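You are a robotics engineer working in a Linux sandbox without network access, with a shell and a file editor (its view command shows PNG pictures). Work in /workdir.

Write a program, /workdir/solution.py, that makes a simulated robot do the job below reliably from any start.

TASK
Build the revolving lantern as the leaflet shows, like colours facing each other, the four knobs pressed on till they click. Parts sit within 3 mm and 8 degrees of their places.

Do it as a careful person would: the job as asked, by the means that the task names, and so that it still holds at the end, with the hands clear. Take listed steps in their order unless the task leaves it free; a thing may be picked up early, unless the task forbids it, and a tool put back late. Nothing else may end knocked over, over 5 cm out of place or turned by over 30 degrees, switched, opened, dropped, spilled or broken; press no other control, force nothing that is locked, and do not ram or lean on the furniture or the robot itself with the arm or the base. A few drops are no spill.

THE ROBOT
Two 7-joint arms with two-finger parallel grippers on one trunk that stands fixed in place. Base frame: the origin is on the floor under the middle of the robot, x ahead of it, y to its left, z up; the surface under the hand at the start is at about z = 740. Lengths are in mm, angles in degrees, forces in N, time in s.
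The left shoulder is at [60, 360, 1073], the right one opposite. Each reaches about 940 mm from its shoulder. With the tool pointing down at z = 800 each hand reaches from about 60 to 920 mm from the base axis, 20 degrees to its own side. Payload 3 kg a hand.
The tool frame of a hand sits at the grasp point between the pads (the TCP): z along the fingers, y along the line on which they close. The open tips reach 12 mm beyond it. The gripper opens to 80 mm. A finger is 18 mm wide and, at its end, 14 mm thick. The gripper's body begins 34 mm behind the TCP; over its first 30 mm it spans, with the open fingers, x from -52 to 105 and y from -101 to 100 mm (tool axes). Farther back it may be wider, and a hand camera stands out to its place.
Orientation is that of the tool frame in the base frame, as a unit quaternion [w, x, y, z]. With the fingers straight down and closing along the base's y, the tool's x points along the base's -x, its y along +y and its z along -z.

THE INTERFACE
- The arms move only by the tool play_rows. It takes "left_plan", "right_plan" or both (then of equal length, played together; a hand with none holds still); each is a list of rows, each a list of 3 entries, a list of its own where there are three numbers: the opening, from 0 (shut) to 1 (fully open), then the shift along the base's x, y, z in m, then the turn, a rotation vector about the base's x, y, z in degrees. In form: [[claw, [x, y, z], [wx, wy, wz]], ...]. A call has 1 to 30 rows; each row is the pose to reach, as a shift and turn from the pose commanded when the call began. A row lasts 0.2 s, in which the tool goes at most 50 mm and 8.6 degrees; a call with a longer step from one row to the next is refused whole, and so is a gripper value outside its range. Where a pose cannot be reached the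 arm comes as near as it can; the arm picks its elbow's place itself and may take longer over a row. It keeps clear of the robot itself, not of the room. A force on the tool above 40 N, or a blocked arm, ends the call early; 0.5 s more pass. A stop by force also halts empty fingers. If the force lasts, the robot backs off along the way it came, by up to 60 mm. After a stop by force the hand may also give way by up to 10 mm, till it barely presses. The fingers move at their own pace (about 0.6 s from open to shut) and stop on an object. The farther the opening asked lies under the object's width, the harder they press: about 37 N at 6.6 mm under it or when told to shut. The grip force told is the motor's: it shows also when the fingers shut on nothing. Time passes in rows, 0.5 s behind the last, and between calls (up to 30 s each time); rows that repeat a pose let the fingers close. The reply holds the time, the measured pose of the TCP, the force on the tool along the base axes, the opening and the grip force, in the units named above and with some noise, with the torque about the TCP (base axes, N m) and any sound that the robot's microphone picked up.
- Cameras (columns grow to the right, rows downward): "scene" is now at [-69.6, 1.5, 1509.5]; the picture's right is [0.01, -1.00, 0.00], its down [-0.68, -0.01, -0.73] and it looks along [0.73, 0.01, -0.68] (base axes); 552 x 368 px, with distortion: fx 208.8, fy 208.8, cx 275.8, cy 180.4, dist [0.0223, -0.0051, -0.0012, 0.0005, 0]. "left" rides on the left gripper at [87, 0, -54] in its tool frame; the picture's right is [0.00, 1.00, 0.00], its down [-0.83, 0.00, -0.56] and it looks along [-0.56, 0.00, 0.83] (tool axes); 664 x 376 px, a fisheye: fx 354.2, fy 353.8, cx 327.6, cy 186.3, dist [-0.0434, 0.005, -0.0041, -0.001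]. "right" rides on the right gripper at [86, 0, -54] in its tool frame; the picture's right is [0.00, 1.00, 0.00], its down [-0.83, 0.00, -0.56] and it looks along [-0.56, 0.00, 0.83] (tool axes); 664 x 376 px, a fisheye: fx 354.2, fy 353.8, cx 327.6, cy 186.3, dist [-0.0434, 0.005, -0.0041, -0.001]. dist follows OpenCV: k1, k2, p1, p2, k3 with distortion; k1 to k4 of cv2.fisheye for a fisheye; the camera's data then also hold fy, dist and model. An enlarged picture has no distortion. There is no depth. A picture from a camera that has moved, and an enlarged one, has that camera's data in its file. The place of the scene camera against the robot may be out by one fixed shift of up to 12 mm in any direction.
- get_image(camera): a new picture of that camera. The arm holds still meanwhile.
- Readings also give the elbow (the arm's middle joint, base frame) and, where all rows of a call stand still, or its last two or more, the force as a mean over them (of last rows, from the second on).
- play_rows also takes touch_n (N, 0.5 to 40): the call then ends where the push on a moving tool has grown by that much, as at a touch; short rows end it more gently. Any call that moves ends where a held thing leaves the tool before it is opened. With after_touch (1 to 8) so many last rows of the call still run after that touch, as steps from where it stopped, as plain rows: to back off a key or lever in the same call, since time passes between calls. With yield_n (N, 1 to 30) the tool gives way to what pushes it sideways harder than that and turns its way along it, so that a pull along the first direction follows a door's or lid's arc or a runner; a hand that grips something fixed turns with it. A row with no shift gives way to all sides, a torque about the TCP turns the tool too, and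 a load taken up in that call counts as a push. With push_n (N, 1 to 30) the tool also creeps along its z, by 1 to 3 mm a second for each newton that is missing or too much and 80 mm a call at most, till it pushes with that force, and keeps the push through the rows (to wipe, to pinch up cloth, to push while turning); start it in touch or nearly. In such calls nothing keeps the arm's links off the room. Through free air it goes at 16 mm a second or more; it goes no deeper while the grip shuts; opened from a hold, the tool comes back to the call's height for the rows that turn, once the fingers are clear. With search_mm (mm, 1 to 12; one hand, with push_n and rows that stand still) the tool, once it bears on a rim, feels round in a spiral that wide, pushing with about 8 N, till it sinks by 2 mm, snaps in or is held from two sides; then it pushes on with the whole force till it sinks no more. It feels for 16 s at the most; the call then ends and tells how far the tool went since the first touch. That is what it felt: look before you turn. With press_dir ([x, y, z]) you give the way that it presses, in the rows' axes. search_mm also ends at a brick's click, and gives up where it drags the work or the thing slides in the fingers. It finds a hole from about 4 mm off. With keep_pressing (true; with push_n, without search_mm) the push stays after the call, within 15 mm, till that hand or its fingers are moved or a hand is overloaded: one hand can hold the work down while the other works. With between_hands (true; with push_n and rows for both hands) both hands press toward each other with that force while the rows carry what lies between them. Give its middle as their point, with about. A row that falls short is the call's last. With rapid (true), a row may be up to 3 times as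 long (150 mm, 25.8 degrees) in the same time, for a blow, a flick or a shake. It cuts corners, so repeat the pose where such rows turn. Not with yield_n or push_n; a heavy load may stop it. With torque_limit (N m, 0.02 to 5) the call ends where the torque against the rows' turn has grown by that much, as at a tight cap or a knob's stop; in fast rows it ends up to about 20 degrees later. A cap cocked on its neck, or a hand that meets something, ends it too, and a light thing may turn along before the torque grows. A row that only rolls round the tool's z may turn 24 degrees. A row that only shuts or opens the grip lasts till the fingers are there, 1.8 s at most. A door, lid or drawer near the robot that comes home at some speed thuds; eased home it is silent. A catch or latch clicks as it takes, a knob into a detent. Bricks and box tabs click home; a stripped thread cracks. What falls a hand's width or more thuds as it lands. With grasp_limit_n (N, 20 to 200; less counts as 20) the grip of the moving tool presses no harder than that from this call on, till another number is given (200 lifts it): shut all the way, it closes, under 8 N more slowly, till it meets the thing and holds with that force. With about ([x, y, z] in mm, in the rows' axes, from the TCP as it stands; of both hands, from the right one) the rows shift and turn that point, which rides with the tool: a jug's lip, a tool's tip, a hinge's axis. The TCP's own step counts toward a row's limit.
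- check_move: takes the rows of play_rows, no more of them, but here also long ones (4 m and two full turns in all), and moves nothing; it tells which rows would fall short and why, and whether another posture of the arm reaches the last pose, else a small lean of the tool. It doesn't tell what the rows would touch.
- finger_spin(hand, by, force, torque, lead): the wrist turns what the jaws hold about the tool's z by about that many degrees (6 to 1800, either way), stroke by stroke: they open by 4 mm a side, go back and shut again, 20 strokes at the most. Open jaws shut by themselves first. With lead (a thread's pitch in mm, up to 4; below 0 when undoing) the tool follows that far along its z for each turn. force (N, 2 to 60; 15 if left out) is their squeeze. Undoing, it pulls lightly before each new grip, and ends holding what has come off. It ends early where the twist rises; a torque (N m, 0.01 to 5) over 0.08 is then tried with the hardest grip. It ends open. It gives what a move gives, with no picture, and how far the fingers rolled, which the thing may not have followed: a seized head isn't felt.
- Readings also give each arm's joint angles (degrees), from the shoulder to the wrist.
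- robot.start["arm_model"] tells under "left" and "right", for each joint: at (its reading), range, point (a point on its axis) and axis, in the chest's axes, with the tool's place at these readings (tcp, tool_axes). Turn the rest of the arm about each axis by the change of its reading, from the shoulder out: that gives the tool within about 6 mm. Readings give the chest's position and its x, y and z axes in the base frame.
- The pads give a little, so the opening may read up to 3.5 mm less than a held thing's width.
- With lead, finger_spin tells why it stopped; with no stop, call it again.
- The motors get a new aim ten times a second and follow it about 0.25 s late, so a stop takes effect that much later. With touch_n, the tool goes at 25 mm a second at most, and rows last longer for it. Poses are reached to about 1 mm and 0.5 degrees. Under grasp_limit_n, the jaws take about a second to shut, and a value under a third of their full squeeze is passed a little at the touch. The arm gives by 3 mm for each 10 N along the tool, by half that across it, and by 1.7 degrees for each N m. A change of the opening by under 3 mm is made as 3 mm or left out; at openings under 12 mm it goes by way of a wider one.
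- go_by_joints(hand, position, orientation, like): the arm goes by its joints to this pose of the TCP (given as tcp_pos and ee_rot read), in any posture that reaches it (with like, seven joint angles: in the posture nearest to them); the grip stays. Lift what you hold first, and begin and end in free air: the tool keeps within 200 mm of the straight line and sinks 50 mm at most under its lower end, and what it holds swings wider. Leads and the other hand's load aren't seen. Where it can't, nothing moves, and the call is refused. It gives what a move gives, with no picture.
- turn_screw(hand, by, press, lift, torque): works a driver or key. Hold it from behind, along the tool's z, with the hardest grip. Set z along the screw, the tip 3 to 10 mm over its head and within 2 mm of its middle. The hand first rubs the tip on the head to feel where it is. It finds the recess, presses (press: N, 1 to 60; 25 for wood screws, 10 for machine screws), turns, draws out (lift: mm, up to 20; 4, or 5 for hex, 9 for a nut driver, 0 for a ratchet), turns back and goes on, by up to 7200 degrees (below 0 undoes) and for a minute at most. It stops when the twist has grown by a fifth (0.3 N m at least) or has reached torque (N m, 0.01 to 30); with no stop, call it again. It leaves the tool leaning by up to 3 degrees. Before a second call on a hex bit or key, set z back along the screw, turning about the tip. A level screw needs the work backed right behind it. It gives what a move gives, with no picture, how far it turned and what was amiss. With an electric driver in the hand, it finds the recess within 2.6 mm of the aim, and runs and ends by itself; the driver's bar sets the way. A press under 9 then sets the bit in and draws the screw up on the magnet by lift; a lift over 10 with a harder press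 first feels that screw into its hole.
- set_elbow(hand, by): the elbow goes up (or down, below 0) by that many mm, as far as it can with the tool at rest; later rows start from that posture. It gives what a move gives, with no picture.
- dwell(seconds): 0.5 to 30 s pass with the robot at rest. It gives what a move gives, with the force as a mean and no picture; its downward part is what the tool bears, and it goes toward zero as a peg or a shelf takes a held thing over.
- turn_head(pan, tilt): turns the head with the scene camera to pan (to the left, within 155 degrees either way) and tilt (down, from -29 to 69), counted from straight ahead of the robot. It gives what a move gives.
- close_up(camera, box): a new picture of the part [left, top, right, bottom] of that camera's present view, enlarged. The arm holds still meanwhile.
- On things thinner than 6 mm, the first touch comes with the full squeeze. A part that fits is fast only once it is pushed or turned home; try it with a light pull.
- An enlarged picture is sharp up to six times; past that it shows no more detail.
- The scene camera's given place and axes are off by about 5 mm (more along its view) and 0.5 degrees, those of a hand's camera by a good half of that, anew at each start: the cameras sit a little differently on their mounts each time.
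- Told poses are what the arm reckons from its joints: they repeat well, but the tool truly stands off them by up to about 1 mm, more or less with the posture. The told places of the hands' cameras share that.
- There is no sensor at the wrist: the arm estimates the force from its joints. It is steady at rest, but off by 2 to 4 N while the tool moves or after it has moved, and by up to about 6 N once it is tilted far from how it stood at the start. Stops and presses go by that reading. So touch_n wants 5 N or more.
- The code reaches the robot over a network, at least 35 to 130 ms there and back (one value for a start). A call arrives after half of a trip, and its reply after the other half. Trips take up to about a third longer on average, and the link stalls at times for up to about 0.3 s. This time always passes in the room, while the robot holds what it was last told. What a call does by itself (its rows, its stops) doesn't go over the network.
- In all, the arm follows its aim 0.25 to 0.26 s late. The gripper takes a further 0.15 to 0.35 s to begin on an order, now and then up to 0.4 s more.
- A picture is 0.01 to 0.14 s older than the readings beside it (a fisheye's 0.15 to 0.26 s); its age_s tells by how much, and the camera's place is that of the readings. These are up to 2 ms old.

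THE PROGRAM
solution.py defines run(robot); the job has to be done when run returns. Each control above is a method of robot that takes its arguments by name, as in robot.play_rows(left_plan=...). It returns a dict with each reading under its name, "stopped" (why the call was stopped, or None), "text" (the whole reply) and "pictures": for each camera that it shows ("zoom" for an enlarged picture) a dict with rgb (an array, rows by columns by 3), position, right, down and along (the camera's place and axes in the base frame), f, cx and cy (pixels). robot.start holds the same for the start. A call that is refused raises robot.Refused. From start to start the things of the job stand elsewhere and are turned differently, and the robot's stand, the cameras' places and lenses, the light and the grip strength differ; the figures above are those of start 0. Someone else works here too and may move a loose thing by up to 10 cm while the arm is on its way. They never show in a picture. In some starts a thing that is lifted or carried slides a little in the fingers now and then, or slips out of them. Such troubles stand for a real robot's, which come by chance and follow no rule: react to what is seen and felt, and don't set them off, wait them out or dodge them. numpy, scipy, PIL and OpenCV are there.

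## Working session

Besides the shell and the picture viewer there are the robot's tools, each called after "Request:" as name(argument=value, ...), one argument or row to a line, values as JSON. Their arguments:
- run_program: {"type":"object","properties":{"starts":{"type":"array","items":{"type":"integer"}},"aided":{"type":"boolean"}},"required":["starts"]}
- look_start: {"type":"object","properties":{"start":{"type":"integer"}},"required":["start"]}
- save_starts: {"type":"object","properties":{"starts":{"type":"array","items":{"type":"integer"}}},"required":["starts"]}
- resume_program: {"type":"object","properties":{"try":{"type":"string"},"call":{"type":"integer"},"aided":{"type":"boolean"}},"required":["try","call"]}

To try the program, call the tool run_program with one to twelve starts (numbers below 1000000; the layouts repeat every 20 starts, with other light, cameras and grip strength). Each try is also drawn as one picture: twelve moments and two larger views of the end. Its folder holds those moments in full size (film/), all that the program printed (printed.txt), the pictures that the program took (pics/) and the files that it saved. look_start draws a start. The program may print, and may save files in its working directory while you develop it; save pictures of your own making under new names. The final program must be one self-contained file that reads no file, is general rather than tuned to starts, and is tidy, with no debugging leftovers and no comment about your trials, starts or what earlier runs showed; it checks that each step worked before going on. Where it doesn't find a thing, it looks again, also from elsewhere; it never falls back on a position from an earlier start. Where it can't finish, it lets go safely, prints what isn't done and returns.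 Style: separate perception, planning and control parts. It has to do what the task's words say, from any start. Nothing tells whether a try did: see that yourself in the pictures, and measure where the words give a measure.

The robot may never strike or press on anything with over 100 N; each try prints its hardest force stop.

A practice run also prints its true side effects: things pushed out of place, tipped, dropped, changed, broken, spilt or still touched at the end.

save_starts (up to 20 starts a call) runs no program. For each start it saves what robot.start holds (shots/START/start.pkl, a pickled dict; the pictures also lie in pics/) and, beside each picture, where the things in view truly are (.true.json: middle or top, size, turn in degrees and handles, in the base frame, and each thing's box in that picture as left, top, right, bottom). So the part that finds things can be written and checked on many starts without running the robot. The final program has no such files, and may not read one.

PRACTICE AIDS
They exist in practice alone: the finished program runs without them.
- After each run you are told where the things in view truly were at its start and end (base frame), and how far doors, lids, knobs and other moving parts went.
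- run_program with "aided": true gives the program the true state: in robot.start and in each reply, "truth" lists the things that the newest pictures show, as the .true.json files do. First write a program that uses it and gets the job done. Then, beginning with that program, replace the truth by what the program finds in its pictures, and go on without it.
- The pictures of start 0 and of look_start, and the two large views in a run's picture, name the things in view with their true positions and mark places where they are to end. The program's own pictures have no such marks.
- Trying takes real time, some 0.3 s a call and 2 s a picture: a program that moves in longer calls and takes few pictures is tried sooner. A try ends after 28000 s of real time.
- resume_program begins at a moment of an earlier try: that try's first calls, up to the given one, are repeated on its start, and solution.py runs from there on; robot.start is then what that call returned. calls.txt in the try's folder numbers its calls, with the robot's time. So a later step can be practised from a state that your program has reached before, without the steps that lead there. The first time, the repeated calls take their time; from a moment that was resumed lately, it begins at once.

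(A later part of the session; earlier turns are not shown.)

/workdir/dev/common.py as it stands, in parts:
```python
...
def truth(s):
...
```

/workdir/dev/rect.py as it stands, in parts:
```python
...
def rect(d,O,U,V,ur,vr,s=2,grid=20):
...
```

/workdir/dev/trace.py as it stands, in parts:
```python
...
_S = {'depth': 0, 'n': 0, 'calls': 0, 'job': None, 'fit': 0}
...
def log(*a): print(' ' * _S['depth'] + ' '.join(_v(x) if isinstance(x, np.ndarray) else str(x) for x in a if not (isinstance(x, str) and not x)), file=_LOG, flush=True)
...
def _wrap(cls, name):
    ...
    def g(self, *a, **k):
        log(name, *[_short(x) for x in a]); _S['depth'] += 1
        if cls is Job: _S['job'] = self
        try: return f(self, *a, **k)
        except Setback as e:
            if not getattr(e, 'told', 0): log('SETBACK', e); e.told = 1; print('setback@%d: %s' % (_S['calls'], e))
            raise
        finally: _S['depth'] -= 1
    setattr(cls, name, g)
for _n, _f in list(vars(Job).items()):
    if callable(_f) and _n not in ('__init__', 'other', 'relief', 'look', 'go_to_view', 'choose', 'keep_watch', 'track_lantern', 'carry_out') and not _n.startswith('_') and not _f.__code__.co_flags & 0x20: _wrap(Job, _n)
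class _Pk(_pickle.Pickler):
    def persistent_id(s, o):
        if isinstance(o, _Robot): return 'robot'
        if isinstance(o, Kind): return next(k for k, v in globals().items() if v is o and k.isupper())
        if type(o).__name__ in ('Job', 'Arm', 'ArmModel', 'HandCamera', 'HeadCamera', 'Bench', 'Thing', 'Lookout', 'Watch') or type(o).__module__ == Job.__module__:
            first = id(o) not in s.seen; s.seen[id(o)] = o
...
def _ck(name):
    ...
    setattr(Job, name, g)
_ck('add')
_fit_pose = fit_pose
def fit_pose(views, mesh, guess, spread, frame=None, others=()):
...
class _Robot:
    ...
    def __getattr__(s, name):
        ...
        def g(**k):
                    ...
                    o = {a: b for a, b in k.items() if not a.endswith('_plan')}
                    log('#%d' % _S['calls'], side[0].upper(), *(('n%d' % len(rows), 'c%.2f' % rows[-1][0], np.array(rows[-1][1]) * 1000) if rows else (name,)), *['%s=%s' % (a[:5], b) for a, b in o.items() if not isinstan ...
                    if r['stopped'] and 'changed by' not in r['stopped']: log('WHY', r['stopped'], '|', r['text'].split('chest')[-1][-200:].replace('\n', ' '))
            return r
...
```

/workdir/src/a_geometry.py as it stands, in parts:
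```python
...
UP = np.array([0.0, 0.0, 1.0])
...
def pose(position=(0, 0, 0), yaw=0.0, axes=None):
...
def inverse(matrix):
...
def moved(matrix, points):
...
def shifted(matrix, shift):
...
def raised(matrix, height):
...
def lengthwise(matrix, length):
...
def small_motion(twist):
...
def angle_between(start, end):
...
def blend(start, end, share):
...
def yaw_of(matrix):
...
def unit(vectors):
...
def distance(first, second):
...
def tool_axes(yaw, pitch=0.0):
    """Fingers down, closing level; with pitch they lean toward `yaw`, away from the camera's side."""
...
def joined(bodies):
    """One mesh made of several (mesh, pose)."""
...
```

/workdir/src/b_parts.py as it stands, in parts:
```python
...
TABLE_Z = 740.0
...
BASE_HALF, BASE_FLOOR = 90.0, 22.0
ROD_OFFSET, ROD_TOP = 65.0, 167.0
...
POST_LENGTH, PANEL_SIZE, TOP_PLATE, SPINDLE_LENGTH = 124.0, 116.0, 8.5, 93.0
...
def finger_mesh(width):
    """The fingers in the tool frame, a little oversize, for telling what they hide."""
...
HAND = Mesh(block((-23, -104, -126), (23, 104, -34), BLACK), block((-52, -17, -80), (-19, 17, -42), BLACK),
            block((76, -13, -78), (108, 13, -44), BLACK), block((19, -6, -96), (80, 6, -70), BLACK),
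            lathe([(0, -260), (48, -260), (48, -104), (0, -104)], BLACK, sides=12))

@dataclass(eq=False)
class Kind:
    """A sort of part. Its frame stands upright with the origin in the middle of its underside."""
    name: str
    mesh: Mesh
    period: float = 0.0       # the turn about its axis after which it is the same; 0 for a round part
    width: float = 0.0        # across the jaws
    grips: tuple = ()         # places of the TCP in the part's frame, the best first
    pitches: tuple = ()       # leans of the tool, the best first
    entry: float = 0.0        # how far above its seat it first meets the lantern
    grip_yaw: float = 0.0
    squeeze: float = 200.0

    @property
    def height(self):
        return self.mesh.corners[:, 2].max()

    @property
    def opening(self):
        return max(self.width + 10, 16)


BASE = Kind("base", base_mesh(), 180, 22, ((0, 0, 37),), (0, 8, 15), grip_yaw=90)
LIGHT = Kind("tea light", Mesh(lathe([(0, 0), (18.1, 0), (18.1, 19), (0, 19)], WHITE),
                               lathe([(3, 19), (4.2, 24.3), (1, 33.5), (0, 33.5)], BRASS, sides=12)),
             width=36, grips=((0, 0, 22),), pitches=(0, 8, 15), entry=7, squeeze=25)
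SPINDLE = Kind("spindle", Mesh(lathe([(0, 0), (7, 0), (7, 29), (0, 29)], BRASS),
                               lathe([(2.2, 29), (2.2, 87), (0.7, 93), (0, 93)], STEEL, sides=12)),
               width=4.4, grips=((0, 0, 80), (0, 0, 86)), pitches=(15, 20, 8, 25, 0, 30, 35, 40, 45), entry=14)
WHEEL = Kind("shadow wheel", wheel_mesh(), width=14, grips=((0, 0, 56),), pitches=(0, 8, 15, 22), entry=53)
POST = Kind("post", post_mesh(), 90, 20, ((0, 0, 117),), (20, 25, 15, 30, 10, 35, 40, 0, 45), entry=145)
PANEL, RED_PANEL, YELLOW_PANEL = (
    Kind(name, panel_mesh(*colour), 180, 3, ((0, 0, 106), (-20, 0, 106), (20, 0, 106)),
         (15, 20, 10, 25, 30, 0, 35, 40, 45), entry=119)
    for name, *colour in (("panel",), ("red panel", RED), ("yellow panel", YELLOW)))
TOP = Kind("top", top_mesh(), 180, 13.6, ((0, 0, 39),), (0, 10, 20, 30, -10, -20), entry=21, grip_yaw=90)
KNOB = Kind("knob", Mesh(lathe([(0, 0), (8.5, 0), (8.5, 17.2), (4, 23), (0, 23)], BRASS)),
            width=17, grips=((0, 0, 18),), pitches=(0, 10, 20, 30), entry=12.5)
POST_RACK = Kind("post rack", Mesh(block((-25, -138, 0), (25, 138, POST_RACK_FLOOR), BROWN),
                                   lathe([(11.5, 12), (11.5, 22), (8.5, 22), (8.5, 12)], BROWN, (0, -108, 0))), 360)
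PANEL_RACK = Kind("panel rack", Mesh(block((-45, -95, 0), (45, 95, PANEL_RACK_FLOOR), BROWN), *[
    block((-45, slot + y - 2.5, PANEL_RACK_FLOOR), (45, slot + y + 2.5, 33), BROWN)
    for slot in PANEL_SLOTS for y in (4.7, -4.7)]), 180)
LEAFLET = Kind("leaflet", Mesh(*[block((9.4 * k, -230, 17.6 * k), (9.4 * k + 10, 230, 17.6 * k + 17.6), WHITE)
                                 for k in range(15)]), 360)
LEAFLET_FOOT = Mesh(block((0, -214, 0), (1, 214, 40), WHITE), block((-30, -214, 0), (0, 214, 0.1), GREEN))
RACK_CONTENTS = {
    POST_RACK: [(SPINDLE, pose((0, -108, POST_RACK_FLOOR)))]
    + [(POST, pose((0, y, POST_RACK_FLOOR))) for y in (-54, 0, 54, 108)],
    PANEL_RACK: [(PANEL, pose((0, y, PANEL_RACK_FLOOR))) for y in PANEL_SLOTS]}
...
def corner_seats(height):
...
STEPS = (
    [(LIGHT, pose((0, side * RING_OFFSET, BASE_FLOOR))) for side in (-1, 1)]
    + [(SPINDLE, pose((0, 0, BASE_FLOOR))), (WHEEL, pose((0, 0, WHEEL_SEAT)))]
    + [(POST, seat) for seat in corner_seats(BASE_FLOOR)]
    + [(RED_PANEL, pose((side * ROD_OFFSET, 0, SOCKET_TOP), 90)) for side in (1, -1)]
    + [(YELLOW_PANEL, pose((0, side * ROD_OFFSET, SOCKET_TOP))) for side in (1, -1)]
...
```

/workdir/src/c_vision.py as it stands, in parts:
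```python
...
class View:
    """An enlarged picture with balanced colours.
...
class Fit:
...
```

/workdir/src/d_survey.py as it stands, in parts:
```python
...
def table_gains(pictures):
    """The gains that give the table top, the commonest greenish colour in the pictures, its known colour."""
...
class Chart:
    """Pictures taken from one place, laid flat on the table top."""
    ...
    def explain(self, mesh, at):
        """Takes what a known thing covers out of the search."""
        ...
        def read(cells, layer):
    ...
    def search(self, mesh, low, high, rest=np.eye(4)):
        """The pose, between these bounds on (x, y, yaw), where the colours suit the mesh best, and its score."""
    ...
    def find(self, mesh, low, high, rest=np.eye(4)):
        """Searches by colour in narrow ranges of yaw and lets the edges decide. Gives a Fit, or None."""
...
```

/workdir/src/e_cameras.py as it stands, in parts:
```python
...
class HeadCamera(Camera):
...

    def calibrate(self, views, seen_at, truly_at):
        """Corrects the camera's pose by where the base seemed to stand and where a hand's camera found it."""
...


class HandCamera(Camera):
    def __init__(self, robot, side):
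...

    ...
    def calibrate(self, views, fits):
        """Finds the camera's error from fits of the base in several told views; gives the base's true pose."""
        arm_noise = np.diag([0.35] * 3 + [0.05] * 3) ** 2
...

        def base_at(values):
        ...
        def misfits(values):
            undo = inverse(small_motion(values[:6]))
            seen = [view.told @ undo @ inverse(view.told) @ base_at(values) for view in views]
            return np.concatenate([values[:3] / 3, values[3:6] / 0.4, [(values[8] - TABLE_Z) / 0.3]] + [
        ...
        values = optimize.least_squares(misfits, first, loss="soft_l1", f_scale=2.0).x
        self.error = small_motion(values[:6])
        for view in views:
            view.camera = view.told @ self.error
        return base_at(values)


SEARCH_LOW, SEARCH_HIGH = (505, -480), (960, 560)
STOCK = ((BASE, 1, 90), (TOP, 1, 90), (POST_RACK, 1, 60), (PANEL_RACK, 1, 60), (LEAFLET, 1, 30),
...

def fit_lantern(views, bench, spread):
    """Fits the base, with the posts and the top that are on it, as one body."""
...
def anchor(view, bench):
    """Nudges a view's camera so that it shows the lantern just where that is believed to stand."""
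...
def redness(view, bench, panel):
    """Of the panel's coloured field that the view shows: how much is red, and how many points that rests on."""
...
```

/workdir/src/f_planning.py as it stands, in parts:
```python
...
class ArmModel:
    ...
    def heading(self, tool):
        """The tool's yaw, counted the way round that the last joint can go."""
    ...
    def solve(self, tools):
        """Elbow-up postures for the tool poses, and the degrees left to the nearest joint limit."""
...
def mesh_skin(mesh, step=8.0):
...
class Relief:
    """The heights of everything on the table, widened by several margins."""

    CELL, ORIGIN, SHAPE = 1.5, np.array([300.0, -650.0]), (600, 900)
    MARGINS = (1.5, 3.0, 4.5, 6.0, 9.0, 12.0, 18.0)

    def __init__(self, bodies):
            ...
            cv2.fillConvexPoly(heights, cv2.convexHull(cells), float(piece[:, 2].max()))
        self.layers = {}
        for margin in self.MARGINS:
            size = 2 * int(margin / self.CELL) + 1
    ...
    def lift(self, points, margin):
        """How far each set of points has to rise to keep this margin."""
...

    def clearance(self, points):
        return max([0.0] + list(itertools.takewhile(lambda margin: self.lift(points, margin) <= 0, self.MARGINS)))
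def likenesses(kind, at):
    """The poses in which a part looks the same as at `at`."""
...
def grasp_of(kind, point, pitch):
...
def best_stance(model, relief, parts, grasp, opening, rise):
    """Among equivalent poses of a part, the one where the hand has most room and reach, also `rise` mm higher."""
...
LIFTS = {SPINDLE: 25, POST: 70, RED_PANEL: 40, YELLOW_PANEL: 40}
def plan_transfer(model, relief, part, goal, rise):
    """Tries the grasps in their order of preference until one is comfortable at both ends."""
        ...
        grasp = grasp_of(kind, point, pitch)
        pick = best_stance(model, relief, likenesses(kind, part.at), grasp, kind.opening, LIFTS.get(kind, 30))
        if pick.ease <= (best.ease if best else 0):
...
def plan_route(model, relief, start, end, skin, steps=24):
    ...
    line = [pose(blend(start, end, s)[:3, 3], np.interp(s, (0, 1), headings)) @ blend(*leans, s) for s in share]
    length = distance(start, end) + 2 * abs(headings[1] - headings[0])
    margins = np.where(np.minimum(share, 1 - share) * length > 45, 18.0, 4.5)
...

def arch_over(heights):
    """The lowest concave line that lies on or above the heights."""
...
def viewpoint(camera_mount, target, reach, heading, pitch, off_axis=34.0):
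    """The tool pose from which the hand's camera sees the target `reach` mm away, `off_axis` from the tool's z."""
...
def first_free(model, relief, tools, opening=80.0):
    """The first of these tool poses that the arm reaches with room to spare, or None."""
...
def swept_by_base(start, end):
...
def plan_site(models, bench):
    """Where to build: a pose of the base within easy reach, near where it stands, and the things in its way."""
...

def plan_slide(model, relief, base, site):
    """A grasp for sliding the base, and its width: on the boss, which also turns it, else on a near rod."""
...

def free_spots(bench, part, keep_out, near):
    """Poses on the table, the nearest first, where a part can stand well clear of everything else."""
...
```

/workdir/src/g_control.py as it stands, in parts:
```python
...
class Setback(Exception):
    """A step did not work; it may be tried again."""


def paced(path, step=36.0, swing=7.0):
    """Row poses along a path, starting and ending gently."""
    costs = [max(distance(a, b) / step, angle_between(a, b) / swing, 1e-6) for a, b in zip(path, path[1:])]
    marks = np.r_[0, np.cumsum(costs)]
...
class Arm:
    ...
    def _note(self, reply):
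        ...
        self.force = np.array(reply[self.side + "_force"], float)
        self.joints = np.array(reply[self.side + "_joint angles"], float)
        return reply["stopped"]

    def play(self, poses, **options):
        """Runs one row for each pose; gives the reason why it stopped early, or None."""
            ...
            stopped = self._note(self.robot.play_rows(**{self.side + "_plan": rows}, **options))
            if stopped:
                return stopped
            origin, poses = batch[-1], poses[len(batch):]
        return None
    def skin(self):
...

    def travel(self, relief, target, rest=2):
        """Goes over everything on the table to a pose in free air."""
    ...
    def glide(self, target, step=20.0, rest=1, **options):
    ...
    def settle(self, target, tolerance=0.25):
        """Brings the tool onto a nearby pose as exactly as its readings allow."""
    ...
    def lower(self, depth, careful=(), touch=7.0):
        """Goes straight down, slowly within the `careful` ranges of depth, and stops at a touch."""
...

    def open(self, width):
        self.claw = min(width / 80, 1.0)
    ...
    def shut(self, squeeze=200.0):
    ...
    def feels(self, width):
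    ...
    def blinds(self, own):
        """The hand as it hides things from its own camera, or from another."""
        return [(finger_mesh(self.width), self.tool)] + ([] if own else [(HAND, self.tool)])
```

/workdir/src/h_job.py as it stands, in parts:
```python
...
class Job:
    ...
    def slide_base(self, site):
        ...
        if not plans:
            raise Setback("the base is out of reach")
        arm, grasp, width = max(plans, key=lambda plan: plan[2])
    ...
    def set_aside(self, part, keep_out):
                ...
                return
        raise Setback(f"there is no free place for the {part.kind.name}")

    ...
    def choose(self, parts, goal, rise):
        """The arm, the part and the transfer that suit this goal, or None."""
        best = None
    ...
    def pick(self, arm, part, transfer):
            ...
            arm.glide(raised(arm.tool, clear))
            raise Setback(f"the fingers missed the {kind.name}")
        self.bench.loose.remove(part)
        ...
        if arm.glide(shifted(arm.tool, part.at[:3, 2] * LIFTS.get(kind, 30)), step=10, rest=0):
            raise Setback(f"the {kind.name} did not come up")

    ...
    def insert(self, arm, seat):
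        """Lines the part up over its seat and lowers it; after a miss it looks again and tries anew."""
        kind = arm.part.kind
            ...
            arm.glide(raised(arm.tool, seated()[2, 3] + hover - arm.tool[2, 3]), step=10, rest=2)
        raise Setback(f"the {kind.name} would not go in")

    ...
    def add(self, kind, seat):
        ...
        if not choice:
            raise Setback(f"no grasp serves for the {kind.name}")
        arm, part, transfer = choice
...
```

```bash
cd /workdir; cp -r src /tmp/src_v1; python3 - <<'E'
p='src/b_parts.py'; s=open(p).read()
a=s.index('@dataclass(eq=False)\nclass Thing')
s=s[:a]+'''@dataclass(eq=False)
class Thing:
    """A thing, with the pose where it was last known to be."""
    kind: Kind
    at: np.ndarray = field(default_factory=pose)
    lost: bool = False
    rack: object = None       # the rack that it stands in
    misses: int = 0           # how often it was not where it was believed to be

    @property
    def body(self):
        return self.kind.mesh, self.at


class Bench:
    """What is believed to stand where. The poses of the built parts are kept in the base's frame."""

    def __init__(self):
        self.base, self.built = Thing(BASE), []
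        self.fixtures = [Thing(kind) for kind in (POST_RACK, PANEL_RACK, LEAFLET)]
        self.loose = [Thing(kind) for kind in (TOP, WHEEL, LIGHT, LIGHT, KNOB, KNOB, KNOB, KNOB)]
        self.loose += [Thing(kind, at, rack=rack)
                       for rack in self.fixtures for kind, at in RACK_CONTENTS.get(rack.kind, [])]

    def on_table(self):
        """The things that stand on the table by themselves, the large ones first."""
        things = self.fixtures + [part for part in self.loose if not part.rack]
        return [self.base] + sorted(things, key=lambda thing: (thing.kind is LEAFLET) - thing.kind.mesh.radius)

    def missing(self):
        return [thing for thing in self.on_table() if thing.lost]

    def laden(self, thing):
        """The mesh of a thing together with the parts that stand on it."""
        riders = [part.body for part in self.built] if thing is self.base else [
            (part.kind.mesh, inverse(thing.at) @ part.at) for part in self.loose if part.rack is thing]
        return joined([(thing.kind.mesh, pose())] + riders) if riders else thing.kind.mesh

    def relocate(self, thing, at):
        for part in self.loose:
            if part.rack is thing:
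                part.at = at @ inverse(thing.at) @ part.at
        thing.at, thing.lost = at, False

    def lantern(self, without=None):
        return [self.base.body] + [(part.kind.mesh, self.base.at @ part.at) for part in self.built if part is not without]

    def surroundings(self, without=None):
        return [thing.body for thing in self.fixtures + self.loose if thing is not without]

    def bodies(self, without=None):
        return self.lantern(without) + self.surroundings(without)
'''
open(p,'w').write(s)

p='src/e_cameras.py'; s=open(p).read()
a=s.index('SEARCH_LOW, SEARCH_HIGH'); b=s.index('def fit_lantern')
s=s[:a]+'''SEARCH_LOW, SEARCH_HIGH = (505, -500), (1000, 600)


def search_for(chart, bench, thing):
    """The pose of a thing anywhere in the chart, or None."""
    if thing.kind is LEAFLET:
        at, score = chart.search(LEAFLET_FOOT, (860, -250, -30), (1160, 250, 30))
        return at if score > 0.4 else None
    mesh = bench.laden(thing)
    swing = thing.kind.period / 2 if mesh is thing.kind.mesh else 60
    yaw = yaw_of(thing.at)
    fit = chart.find(mesh, (*SEARCH_LOW, yaw - swing), (*SEARCH_HIGH, yaw + swing))
    return fit.at if fit else None


def find_lost(views, bench):
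    """Finds what it can of the lost things: where they last stood, or else anywhere in the views."""
    chart = Chart(views)
    for blind in views[0].blinds:
        chart.explain(*blind)
    for thing in bench.on_table():
        if thing.lost and thing.kind is not LEAFLET:
            spread = (2, 2, 0, 0, 0, 1 if thing.kind.period else 0)
            fit = fit_pose(views, bench.laden(thing), thing.at, spread, others=chart.known)
            if fit.support > 0.45:
                bench.relocate(thing, fit.at)
        if not thing.lost:
            chart.explain(bench.laden(thing), thing.at)
    for thing in bench.missing():
        at = search_for(chart, bench, thing)
        if at is not None:
            bench.relocate(thing, at)
            chart.explain(bench.laden(thing), at)


'''+s[b:]
a=s.index('    def calibrate(self, views, seen_at'); b=s.index('class HandCamera')
s=s[:a]+'''    def calibrate(self, base_at):
        """Corrects the camera's pose by where the bare base seems to stand; tells whether that worked."""
        views, (x, y), yaw = self.views(), base_at[:2, 3], yaw_of(base_at)
        seen = Chart(views).find(BASE.mesh, (x - 50, y - 50, yaw - 5), (x + 50, y + 50, yaw + 5))
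        if not seen:
            return False
        camera = shifted(views[0].camera, base_at[:3, 3] - seen.at[:3, 3])
        for view in views:
            view.camera = camera
        fit = fit_pose(views, BASE.mesh, base_at, (4, 4, 8, 0.2, 0.2, 0.4), frame=camera)
        self.error = inverse(views[0].told) @ base_at @ inverse(fit.at) @ camera
        return True


'''+s[b:]
s=s.replace('''        """Finds the camera's error from fits of the base in several told views; gives the base's true pose."""''',
'''        """Finds the camera's error from fits of the base in several views; gives the base's true pose, or None."""''')
s=s.replace('''            undo = inverse(small_motion(values[:6]))
            seen = [view.told @ undo @ inverse(view.told) @ base_at(values) for view in views]''',
'''            seen = [view.camera @ inverse(view.told @ small_motion(values[:6])) @ base_at(values) for view in views]''')
s=s.replace('''        self.error = small_motion(values[:6])
        for view in views:
            view.camera = view.told @ self.error
        return base_at(values)''','''        if np.abs(misfits(values)).max() > 7:
            return None
        self.error = small_motion(values[:6])
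        return base_at(values)''')
open(p,'w').write(s)

p='src/f_planning.py'; s=open(p).read()
s=s.replace('''    """The heights of everything on the table, widened by several margins."""''',
'''    """The heights of everything on the table, widened by several margins.

    Above the level `cruise` a hand is safe even from things that somebody has moved.
    """''')
s=s.replace('''        self.layers = {}
        for margin in self.MARGINS:''','''        self.cruise = 9 + max(moved(at, mesh.corners)[:, 2].max() for mesh, at in bodies if mesh is not LEAFLET.mesh)
        self.layers = {}
        for margin in self.MARGINS:''')
s=s.replace('''    def clearance(self, points):''','''    def climb(self, points):
        """How far each set of points has to rise to the cruising level."""
        return self.cruise - points[..., 2].min(-1)

    def clearance(self, points):''')
s=s.replace("kind.opening, LIFTS.get(kind, 30))","kind.opening, 70)")
a=s.index('    length = distance(start, end) + 2'); b=s.index('def arch_over')
s=s[:a]+'''    from_ends = np.minimum(share, 1 - share) * (distance(start, end) + 2 * abs(headings[1] - headings[0]))
    margins = np.where(from_ends > 45, 18.0, 4.5)
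    climbs = relief.climb(np.array([moved(at, skin) for at in line]))
    inward = unit((model.shoulder - line[steps // 2][:3, 3]) * (1, 1, 0))
    best = None
    for ramp, bow in ((1, 0), (70, 0), (70, 40), (100, 80), (200, 130), (400, 190)):
        path = [shifted(at, bow * np.sin(np.pi * s) * inward) for at, s in zip(line, share)]
        forearms = model.forearm(model.solve(path)[0])
        needs = [relief.lift(np.concatenate([moved(at, skin), forearm]), margin)
                 for at, forearm, margin in zip(path, forearms, margins)]
        needs = np.maximum(needs, climbs * np.minimum(from_ends / ramp, 1)).clip(0)
        path = [raised(at, lift) for at, lift in zip(path, arch_over(ndimage.maximum_filter1d(needs, 3)))]
        spare = model.solve(path)[1].min()
        if best is None or spare > best[0]:
            best = spare, [start, *path, end]
        if spare > -4:
            break
    return best[1]


'''+s[b:]
a=s.index('def plan_slide'); b=s.index('def free_spots')
s=s[:a]+'''def plan_slide(model, relief, bench, site):
    """A grasp for sliding the base, and its width: on the boss or the top, which also turn it, else on a rod."""
    base, kinds = bench.base.at, [part.kind for part in bench.built]
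    holds = [] if SPINDLE in kinds else [(BASE, pose())]
    holds += [part.body[::-1] and (TOP, part.at) for part in bench.built if part.kind is TOP]
    handles = [(like @ grasp_of(kind, kind.grips[0], pitch), kind.width)
               for kind, at in holds for pitch in kind.pitches for like in likenesses(kind, at)]
    way = (inverse(base) @ site)[:3, 3]
    rods = sorted(corner_seats(ROD_TOP - 2), key=lambda rod: -rod[:3, 3] @ way)
    handles += [(rod @ pose(axes=tool_axes(model.bearing(base) - yaw_of(base), pitch)), 6.0)
                for rod in rods[:3] for pitch in (20, 35) if TOP not in kinds]
    for grasp, width in handles:
        headings = [model.heading(at @ grasp) for at in (base, site)]
        if (best_stance(model, relief, [base], grasp, width + 10, 60).ease > 0 and model.solve([site @ grasp])[1] > 3
                and abs(headings[1] - headings[0]) < 90):
            return grasp, width
    return None


'''.replace("part.body[::-1] and ","")+s[b:]
open(p,'w').write(s)

p='src/g_control.py'; s=open(p).read()
s=s.replace('''    """A step did not work; it may be tried again."""
''','''    """A step did not work; it may be tried again."""


class Slip(Setback):
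    """A part has left the fingers."""
''')
s=s.replace('''        self.joints = np.array(reply[self.side + "_joint angles"], float)
''','''        self.joints = np.array(reply[self.side + "_joint angles"], float)
        self.clicked = "click" in reply["text"]
''')
s=s.replace('''            if stopped:
                return stopped
            origin''','''            if self.part and ("left the tool" in (stopped or "") or self.width < 0.4 * self.part.kind.width):
                raise Slip(f"the {self.part.kind.name} slipped out of the {self.side} hand")
            if stopped:
                return stopped
            origin''')
s=s.replace('''    def travel(self, relief, target, rest=2):''','''    def aloft(self, relief, tool):
        """The pose straight above `tool` where the hand and its load are at the cruising level."""
        points = moved(tool, self.skin())
        return raised(tool, max(relief.climb(points), relief.lift(points, 6.0), 0))

    def travel(self, relief, target, rest=2):''')
s=s.replace('''    def open(self, width):''','''    def descend(self, target):
        """Goes over a pose and feels its way down to it."""
        height = self.tool[2, 3] - target[2, 3]
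        if self.glide(raised(target, height)) or self.lower(height):
            self.glide(raised(self.tool, 20))
            raise Setback(f"the {self.side} hand met something on its way down")

    def open(self, width):''')
s=s.replace('''        """The hand as it hides things from its own camera, or from another."""
        return [(finger_mesh(self.width), self.tool)] + ([] if own else [(HAND, self.tool)])''','''        """The hand and its load as they hide things from its own camera, or from another."""
        load = [(self.part.kind.mesh, self.tool @ self.hold)] if self.part else []
        return [(finger_mesh(self.width), self.tool)] + ([] if own else [(HAND, self.tool)]) + load''')
open(p,'w').write(s)
E
rm src/h_job.py
cat > src/h_scout.py <<'E'


# =============================================================================
# Control: taking the cameras about, so that the belief about the bench stays true
# =============================================================================

PARKS = {"left": pose((430, 540, 1080), axes=tool_axes(0)), "right": pose((430, -520, 1080), axes=tool_axes(0))}
WATCH_HEADINGS = {"left": -55.0, "right": 58.0}
SEARCH_SPOTS = [(x, y, TABLE_Z) for y in (0, 280, -250) for x in (650, 880)]


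class Scout:
    def __init__(self, robot, arms, bench):
        self.arms, self.bench = arms, bench
        self.head = HeadCamera(robot)

    def other(self, arm):
        return next(other for other in self.arms if other is not arm)

    def relief(self, without=None):
        return Relief(self.bench.bodies(without))

    def look(self, arm, *bodies):
        view = arm.camera.view(arm.tool, np.concatenate([moved(at, mesh.corners) for mesh, at in bodies]))
        view.blinds = arm.blinds(own=True) + self.other(arm).blinds(own=False)
        return view

    def park(self, *arms):
        for arm in arms or self.arms:
            if distance(arm.tool, PARKS[arm.side]) > 10:
                arm.travel(self.relief(), PARKS[arm.side], rest=0)

    def go_to_view(self, arm, target, options):
        """Takes the camera to the first free one of these (reach, heading, pitch) round the target, if there is one."""
        relief = self.relief()
        tool = first_free(arm.model, relief, [viewpoint(arm.camera.mount, target, *option) for option in options])
        if tool is not None and (distance(tool, arm.tool) > 25 or angle_between(tool, arm.tool) > 5):
            arm.claw = 1.0
            arm.travel(relief, tool)
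        return tool is not None

    def keep_watch(self, arm):
        """Posts the idle hand where its camera overlooks the lantern from the side."""
        if arm.part or not self.go_to_view(arm, self.bench.base.at[:3, 3] + 110 * UP, [
                (reach, WATCH_HEADINGS[arm.side], pitch, 58 - pitch)
                for reach in (440, 400, 480) for pitch in (32, 24, 40)]):
            self.park(arm)

    # ---- the whole table --------------------------------------------------------

    def look_round(self):
        """Finds everything anew: from the head, and with a hand's camera what the head does not see."""
        bench = self.bench
        self.park()
        for thing in bench.on_table():
            thing.lost = True
        find_lost(self.head.views(), bench)
        last_seen = [thing.at[:3, 3] for thing in bench.missing() if thing.at[0, 3] > SEARCH_LOW[0]]
        for spot, arm in itertools.product(last_seen + SEARCH_SPOTS, self.arms):
            if bench.missing() and not arm.part:
                self.search_about(arm, np.array(spot))
        if bench.missing():
            raise Setback("not found: " + ", ".join(thing.kind.name for thing in bench.missing()))

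    def search_about(self, arm, spot):
        self.park(self.other(arm))
        bearing = arm.model.bearing(pose(spot))
        if self.go_to_view(arm, spot, [(reach, bearing, pitch, 30) for pitch in (-10, 5, 20) for reach in (450, 400)]):
            view = arm.camera.view(arm.tool, spot[None], border=230)
            view.blinds = arm.blinds(own=True)
            find_lost([view], self.bench)

    def calibrate(self):
        """Measures how the three cameras truly sit, by looking at the bare base."""
        for arm in self.arms:
            self.calibrate_hand(arm)
            self.keep_watch(arm)
        self.track_lantern([self.look(arm, self.bench.base.body) for arm in self.arms])
        if not self.head.calibrate(self.bench.base.at):
            raise Setback("the head's camera does not see the base")

    def calibrate_hand(self, arm):
        base, views, fits = self.bench.base, [], []
        inward = 1 if arm.side == "right" else -1
        for reach, swing, pitch in ((400, 75, 0), (330, 20, 0), (400, -35, 0), (430, 20, 28)):
            bearing = arm.model.bearing(base.at)
            self.go_to_view(arm, base.at[:3, 3] + 45 * UP, [
                (reach + more, bearing + inward * swing * share, pitch + lean)
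                for share in (1, 0.8, 0.5) for lean in (0, 12, 24) for more in (0, 50)])
            view = self.look(arm, base.body, (BASE.mesh, base.at @ pose(yaw=45)))
            if not views:
                found = Chart([view]).find(BASE.mesh, (*base.at[:2, 3] - 60, -90), (*base.at[:2, 3] + 60, 90))
                base.at = found.at if found else base.at
            views.append(view)
            fits.append(fit_pose([view], BASE.mesh, base.at, (5, 5, 4, 0.5, 0.5, 0.8), others=self.bench.surroundings()))
            if fits[-1].support < 0.5:
                raise Setback("the base is not where it stood")
        found = arm.camera.calibrate(views, fits)
        if found is None:
            raise Setback("the views of the base do not agree")
        base.at = found

    def sort_panels(self, arm):
        """Looks at the panels' faces at a slant and tells the two red ones from the two yellow ones."""
        panels = [part for part in self.bench.loose if part.kind is PANEL]
        rack = panels[0].rack
        for swings in ((50, 40, -40), (-35, 25), (70, 30)):
            self.go_to_view(arm, rack.at[:3, 3] + 80 * UP, [(reach, yaw_of(rack.at) + swing, pitch) for swing in swings
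                                                            for pitch in (5, 18) for reach in (330, 400)])
            view = self.look(arm, *[panel.body for panel in panels])
            for panel in panels:
                panel.at = fit_pose([view], PANEL.mesh, panel.at, (3, 3, 0.1, 2, 0.1, 1.5), frame=panel.at,
                                    others=self.bench.bodies(panel)).at
            shares, counts = np.array([redness(view, self.bench, panel) for panel in panels]).T
            order = np.argsort(shares)
            if counts.min() >= 15 and shares[order[2]] - shares[order[1]] > 0.25:
                for rank, index in enumerate(order):
                    panels[index].kind = RED_PANEL if rank >= 2 else YELLOW_PANEL
                return
        raise Setback("the panels' colours could not be told")

    # ---- close measurements -----------------------------------------------------

    def track_lantern(self, views, leeway=2.0):
        for spread in (leeway, 4 * leeway):
            fit = fit_lantern(views, self.bench, (spread, spread, 0, 0, 0, spread / 2))
            if fit.support > 0.5:
                self.bench.base.at = pose((*fit.at[:2, 3], TABLE_Z), yaw_of(fit.at))
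                return
        raise Setback("the lantern is not where it stood")

    def locate(self, arm, part):
        """Measures with the hand's own camera just where a loose part stands."""
        view, kind = self.look(arm, part.body), part.kind
        lean = 1.0 if part.rack else 0.0
        for scale in (1, 2.5):
            spread = scale * np.array([4, 4, 0.05, lean, lean / 2, 2.5 if kind.period else 0])
            fit = fit_pose([view], kind.mesh, part.at, spread, frame=part.at, others=self.bench.bodies(part))
            if fit.support > 0.5:
                part.at = fit.at
                return
        part.misses += 1
        raise Setback(f"the {kind.name} is not where it stood")

    def lantern_views(self, arm, body):
        """Pictures of the lantern and of one more body from both hands, laid true to the lantern."""
        lookers = [arm] if self.other(arm).part else [self.other(arm), arm]
        views = [self.look(looker, body, self.bench.base.body) for looker in lookers]
        self.track_lantern(views)
        for view in views:
            anchor(view, self.bench)
        return views

    def measure_hold(self, arm):
        """Measures how the part sits in the fingers above the lantern."""
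        kind, held = arm.part.kind, arm.tool @ arm.hold
        views = self.lantern_views(arm, (kind.mesh, held))
        for view in views:
            view.blinds = [(mesh, at) for mesh, at in view.blinds if mesh is not kind.mesh]
        frame = pose(arm.tool[:3, 3], axes=held[:3, :3])
        for scale in (1, 4):
            spread = scale * np.array([1.5, 1.5, 1.5, 1.2, 1.2, 1.0 if kind.period else 0])
            fit = fit_pose(views, kind.mesh, held, spread, frame=frame, others=self.bench.bodies())
            if fit.support > 0.55:
                arm.hold = inverse(arm.tool) @ fit.at
                return
        raise Setback(f"the {kind.name} does not sit in the fingers as it should")

    def inspect(self, arm, part):
        """Fits a built part where it should be. Gives the fit, with the pose in the base's frame."""
        views = self.lantern_views(arm, (part.kind.mesh, self.bench.base.at @ part.at))
        at = self.bench.base.at @ part.at
        fit = fit_pose(views, part.kind.mesh, at, (1, 1, 2, 0.7, 0.7, 2 if part.kind.period else 0), frame=at,
                       others=self.bench.bodies(part))
        return Fit(inverse(self.bench.base.at) @ fit.at, fit.support, fit.covariance)
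E
cat > src/i_job.py <<'E'


# =============================================================================
# The job
# =============================================================================

class Job:
    SETBACK_LIMIT = 3

    def __init__(self, robot):
        self.robot, self.bench = robot, Bench()
        self.arms = [Arm(robot, side) for side in ("left", "right")]
        self.scout = Scout(robot, self.arms, self.bench)
        self.calibrated, self.surveyed = False, False
        self.site = None

    # ---- taking a part and putting it down --------------------------------------

    def choose(self, parts, goal, rise):
        """The arm, the part and the transfer that suit this goal, or None."""
        best = None
        for part in parts:
            relief = self.scout.relief(without=part)
            for arm in self.arms if part.at[1, 3] + 0.3 * goal[1, 3] > 20 else self.arms[::-1]:
                transfer = plan_transfer(arm.model, relief, part, goal, rise)
                if transfer and (best is None or transfer.ease > best[2].ease):
                    best = arm, part, transfer
                if best and best[2].ease > 0.2:
                    return best
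        return best

    def pick(self, arm, part, transfer):
        """Looks at the part from above everything, and again from close by, then grips and lifts it."""
        kind, grasp, relief = part.kind, transfer.grasp, self.scout.relief()
        self.scout.keep_watch(self.scout.other(arm))
        part.at = transfer.pick.part
        headroom = kind.height - grasp[2, 3] + 26
        span = np.linalg.norm(kind.mesh.corners[:, :2], axis=1).max()
        arm.claw = kind.opening / 80
        arm.travel(relief, arm.aloft(relief, lengthwise(raised(part.at @ grasp, headroom), -25 - 0.8 * span)))
        self.scout.locate(arm, part)
        if arm.tool[2, 3] - (part.at @ grasp)[2, 3] > headroom + 80:
            arm.descend(raised(part.at @ grasp, headroom + 0.8 * span))
            self.scout.locate(arm, part)
        arm.descend(part.at @ grasp)
        arm.shut(kind.squeeze)
        if not arm.feels(kind.width):
            arm.open(kind.opening)
            arm.glide(raised(arm.tool, headroom))
            raise Setback(f"the fingers missed the {kind.name}")
        self.bench.loose.remove(part)
        arm.part, arm.hold = part, inverse(grasp)
        if arm.glide(shifted(arm.tool, part.at[:3, 2] * LIFTS.get(kind, 30)), step=10, rest=0):
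            raise Setback(f"the {kind.name} did not come up")

    def put_down(self, arm, spot):
        part, relief, target = arm.part, self.scout.relief(), spot @ inverse(arm.hold)
        arm.travel(relief, arm.aloft(relief, target))
        arm.descend(raised(target, 10))
        arm.lower(16, careful=[(0, 16)], touch=5)
        part.at, part.rack = pose((*(arm.tool @ arm.hold)[:2, 3], TABLE_Z), yaw_of(arm.tool @ arm.hold)), None
        self.let_go(arm)
        self.bench.loose.append(part)

    def let_go(self, arm):
        kind = arm.part.kind
        headroom = kind.height + (arm.tool @ arm.hold)[2, 3] - arm.tool[2, 3] + 26
        arm.part = None
        arm.open(kind.opening)
        arm.glide(raised(arm.tool, headroom + (ROD_TOP - BASE_FLOOR - POST_LENGTH if kind is POST else 0)), rest=2)

    def set_aside(self, part, keep_out):
        for spot in itertools.islice(free_spots(self.bench, part, keep_out, part.at[:2, 3]), 10):
            choice = self.choose([part], spot, 30)
            if choice:
                arm, _, transfer = choice
                self.pick(arm, part, transfer)
                self.put_down(arm, transfer.place.part)
                return
        raise Setback(f"there is no free place for the {part.kind.name}")

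    # ---- bringing the base within reach ------------------------------------------

    def base_is_at(self, site):
        return site is not None and distance(self.bench.base.at, site) < 12 and angle_between(self.bench.base.at, site) < 5

    def draw_base_near(self):
        """Slides the base to where both arms reach all round it."""
        for _ in range(4):
            site, in_way = plan_site({arm.side: arm.model for arm in self.arms}, self.bench)
            if self.base_is_at(site):
                break
            for part in in_way:
                self.set_aside(part, [swept_by_base(self.bench.base.at, site)])
            self.slide_base(site)
            if self.base_is_at(site):
                break
        self.site = self.bench.base.at

    def slide_base(self, site):
        base, relief = self.bench.base, self.scout.relief()
        plans = [(arm, *plan) for arm in self.arms
                 if not arm.part and (plan := plan_slide(arm.model, relief, self.bench, site))]
        if not plans:
            raise Setback("the base is out of reach")
        arm, grasp, width = max(plans, key=lambda plan: plan[2])
        self.scout.keep_watch(self.scout.other(arm))
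        arm.claw = (width + 10) / 80
        arm.travel(relief, arm.aloft(relief, raised(base.at @ grasp, 40)))
        self.scout.lantern_views(arm, base.body)
        arm.descend(base.at @ grasp)
        arm.shut()
        if arm.feels(width):
            path = [blend(base.at, site, share) @ inverse(base.at) @ arm.tool for share in np.linspace(0, 1, 6)]
            arm.play(paced(path, 6, 1.5) + path[-1:], **{})
            base.at = arm.tool @ inverse(grasp)
        arm.open(width + 10)
        arm.glide(arm.aloft(relief, raised(arm.tool, 40)), rest=2)
        self.scout.lantern_views(arm, base.body)

    # ---- building ---------------------------------------------------------------

    def insert(self, arm, seat):
        """Lines the part up over its seat and lowers it; after a miss it looks again and tries anew."""
        kind, relief = arm.part.kind, self.scout.relief()

        def seated():
            return self.bench.base.at @ seat @ inverse(arm.hold)

        def gap():
            return arm.tool[2, 3] - seated()[2, 3]

        hover = kind.entry + 9
        hover += max(relief.lift(moved(raised(self.bench.base.at @ seat, hover), mesh_skin(kind.mesh)), 4.5), 0)
        self.scout.keep_watch(self.scout.other(arm))
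        arm.travel(relief, arm.aloft(relief, raised(seated(), hover)))
        if gap() > hover + 25:
            self.scout.measure_hold(arm)
            arm.descend(raised(seated(), hover))
        for attempt in range(4):
            for _ in range(3):
                self.scout.measure_hold(arm)
                target = raised(seated(), hover)
                if distance(target, arm.tool) < 3 and angle_between(target, arm.tool) < 2:
                    break
                arm.glide(target, rest=2)
            arm.settle(raised(seated(), kind.entry + 4))
            arm.lower(gap() + 6, careful=[(0, 9), (gap() - 8, gap() + 6)])
            if kind is KNOB and gap() < kind.entry - 2.5:
                arm.lower(gap() + 12, careful=[(0, 99)], touch=30)
            if gap() < 2.0:
                return
            arm.glide(raised(arm.tool, hover - gap()), step=10, rest=2)
        raise Setback(f"the {kind.name} would not go in")

    def add(self, kind, seat):
        goal = self.bench.base.at @ seat
        arm = next((arm for arm in self.arms if arm.part), None)
        if not arm:
            parts = sorted((part for part in self.bench.loose if part.kind is kind), key=lambda p: distance(p.at, goal))
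            choice = self.choose(parts, goal, kind.entry + 12)
            if not choice:
                raise Setback(f"no grasp serves for the {kind.name}")
            arm = choice[0]
            self.pick(*choice)
        stance = best_stance(arm.model, self.scout.relief(), likenesses(kind, goal), inverse(arm.hold), kind.opening,
                             kind.entry + 12)
        part = Thing(kind, inverse(self.bench.base.at) @ stance.part)
        self.insert(arm, part.at)
        self.let_go(arm)
        self.bench.built.append(part)
        self.scout.inspect(arm, part)

    def next_step(self):
        if not self.surveyed:
            self.scout.look_round()
            self.surveyed = True
        elif not self.calibrated:
            self.scout.calibrate()
            self.calibrated, self.surveyed = True, False
        elif any(part.kind is PANEL for part in self.bench.loose):
            self.scout.sort_panels(self.arms[1])
        elif not self.base_is_at(self.site):
            self.draw_base_near()
        else:
            self.add(*STEPS[len(self.bench.built)])

    def note_slips(self):
        for arm in self.arms:
            if arm.part and not arm.feels(arm.part.kind.width):
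                part, arm.part = arm.part, None
                if not part.rack:
                    part.at = pose((*arm.tool[:2, 3], TABLE_Z))
                self.bench.loose.append(part)

    def carry_out(self):
        setbacks = 0
        while len(self.bench.built) < len(STEPS) and setbacks < self.SETBACK_LIMIT:
            try:
                self.next_step()
            except (Setback, self.robot.Refused) as setback:
                print("Setback:", setback)
                setbacks += 1
                self.surveyed = False
                self.note_slips()
        self.scout.park()


def run(robot):
    Job(robot).carry_out()
E
sed -i 's/, \*\*{})/)/' src/i_job.py
python3 - <<'E'
p='/workdir/dev/trace.py'; s=open(p).read()
a=s.index('for _n, _f in list(vars(Job)'); b=s.index('class _Pk')
s=s[:a]+'''for _c in (Job, Scout):
  for _n, _f in list(vars(_c).items()):
    if callable(_f) and _n not in ('other', 'relief', 'look', 'go_to_view', 'choose', 'keep_watch', 'track_lantern', 'carry_out', 'next_step', 'base_is_at', 'lantern_views', 'park', 'locate', 'measure_hold', 'inspect', 'let_go', 'note_slips') and not _n.startswith('_') and not _f.__code__.co_flags & 0x20: _wrap(_c, _n)
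'''+s[b:]
s=s.replace("_ck('add')","_ck('next_step')")
s=s.replace("log('SETBACK', e); e.told = 1; print('setback@%d: %s' % (_S['calls'], e))","log('SETBACK', e); e.told = 1")
s=s.replace("*[l for l in r['text'].split('\\n') if 'sound' in l or 'hear' in l]","*[l[-70:] for l in r['text'].split('\\n') if any(w in l.lower() for w in ('sound', 'hear', 'click', 'thud'))]")
s=s.replace("log('#%d' % _S['calls'],","log('#%d' % (_S['calls'] + _S.get('offset', 0)),")
open(p,'w').write(s)
E
grep -rn "take_stock" dev/*.py | cut -c1-80; ./build.sh; python3 - <<'E'
exec(open('/workdir/dev/common.py').read())
for s in (2,5,7,11,17,19):
    pics=[rect.load(f'/workdir/runs/007_start{s}/pics/00{k}_zoom.png') for k in (6,7)]
    g=table_gains(pics); V=[View(p,g) for p in pics]; b=Bench(); t=time.time()
    for k in range(2):
        for th in b.on_table(): th.lost=True
        old=[th.at for th in b.on_table()]; find_lost(V,b)
        T=truth(s)
        print(s,[th.kind.name for th in b.missing()],'%.1fs'%(time.time()-t),[int(min([distance(at,th.at) for k,at in T if k is th.kind],default=-1)) for th in b.on_table()] if k==0 else max(distance(o,th.at) for o,th in zip(old,b.on_table())))
E
```

```text
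1855 solution.py
2 [] 6.7s [27, -1, -1, 24, -1, 28, 26, 28, 26, 122, 88, 25]
2 [] 7.6s 3.2850589195048387
5 [] 7.0s [4, -1, -1, 4, -1, 4, 3, 3, 93, 4, 3, 51]
5 [] 9.7s 15.06534880789198
7 [] 7.0s [17, -1, -1, 11, -1, 21, 17, 20, 17, 300, 15, 127]
7 [] 9.7s 25.068826867295382
11 [] 8.0s [5, -1, -1, 9, -1, 4, 5, 4, 6, 6, 64, 116]
11 [] 11.3s 15.162291592867586
17 [] 8.4s [4, -1, -1, 3, -1, 5, 4, 4, 4, 4, 103, 159]
17 [] 9.5s 158.10033759113935
19 [] 7.4s [24, -1, -1, 27, -1, 23, 23, 22, 23, 22, 216, 151]
19 [] 8.4s 75.6167920051079
```

Request:
run_program(
  starts=[0],
)

```text
start 0: the program ran to its end; ended at 346 s after 186 calls; force stops 0; side effects: none; picture: runs/013_start0/film.png
truly, at the start (base frame, mm): lantern base middle [743.0, 8.0, 824.0], turned -90.0 degrees; lantern post middle [916.0, 427.0, 814.0], turned -112.0 degrees; lantern panel middle [869.0, -161.0, 808.0], turned -20.0 degrees; lantern post middle [896.0, 377.0, 814.0], turned -112.0 degrees; lantern panel middle [852.0, -209.0, 808.0], turned -20.0 degrees; lantern post middle [876.0, 327.0, 814.0], turned -112.0 degrees; lantern panel middle [837.0, -251.0, 808.0], turned -20.0 degrees; lantern post middle [856.0, 277.0, 814.0], turned -112.0 degrees; lantern panel middle [819.0, -300.0, 808.0], turned -20.0 degrees; tea light middle [636.0, 271.0, 757.0], turned -93.0 degrees; tea light middle [686.0, 369.0, 757.0], turned -106.0 degrees; lantern spindle middle [836.0, 227.0, 798.0], turned -112.0 degrees; shadow wheel middle [721.0, 254.0, 771.0], turned -94.0 degrees; lantern top middle [649.0, -246.0, 762.0], turned -106.0 degrees; lantern knob middle [554.0, 84.0, 751.0], turned -127.0 degrees; lantern knob middle [624.0, 14.0, 751.0], turned -101.0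 degrees
truly, at the end (base frame, mm): lantern base middle [738.0, 9.0, 824.0], turned -90.0 degrees; lantern post middle [917.0, 428.0, 814.0], turned -112.0 degrees; lantern panel middle [869.0, -161.0, 808.0], turned -20.0 degrees; lantern post middle [896.0, 377.0, 814.0], turned -112.0 degrees; lantern panel middle [852.0, -209.0, 808.0], turned -20.0 degrees; lantern post middle [876.0, 327.0, 814.0], turned -112.0 degrees; lantern panel middle [837.0, -251.0, 808.0], turned -20.0 degrees; lantern post middle [856.0, 277.0, 814.0], turned -112.0 degrees; lantern panel middle [819.0, -300.0, 808.0], turned -20.0 degrees; tea light middle [737.0, -27.0, 779.0], turned -168.0 degrees; tea light middle [738.0, 44.0, 779.0], turned -16.0 degrees; lantern spindle middle [738.0, 9.0, 808.0], turned -136.0 degrees; shadow wheel middle [721.0, 254.0, 771.0], turned -94.0 degrees; lantern top middle [649.0, -246.0, 762.0], turned -106.0 degrees; lantern knob middle [554.0, 84.0, 751.0], turned -127.0 degrees; lantern knob middle [580.0, -20.0, 751.0], turned -71.0 degrees
Setback: the shadow wheel is not where it stood
Setback: the shadow wheel is not where it stood
Setback: the shadow wheel is not where it stood
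calls 186 cpu 37 wall 321
```

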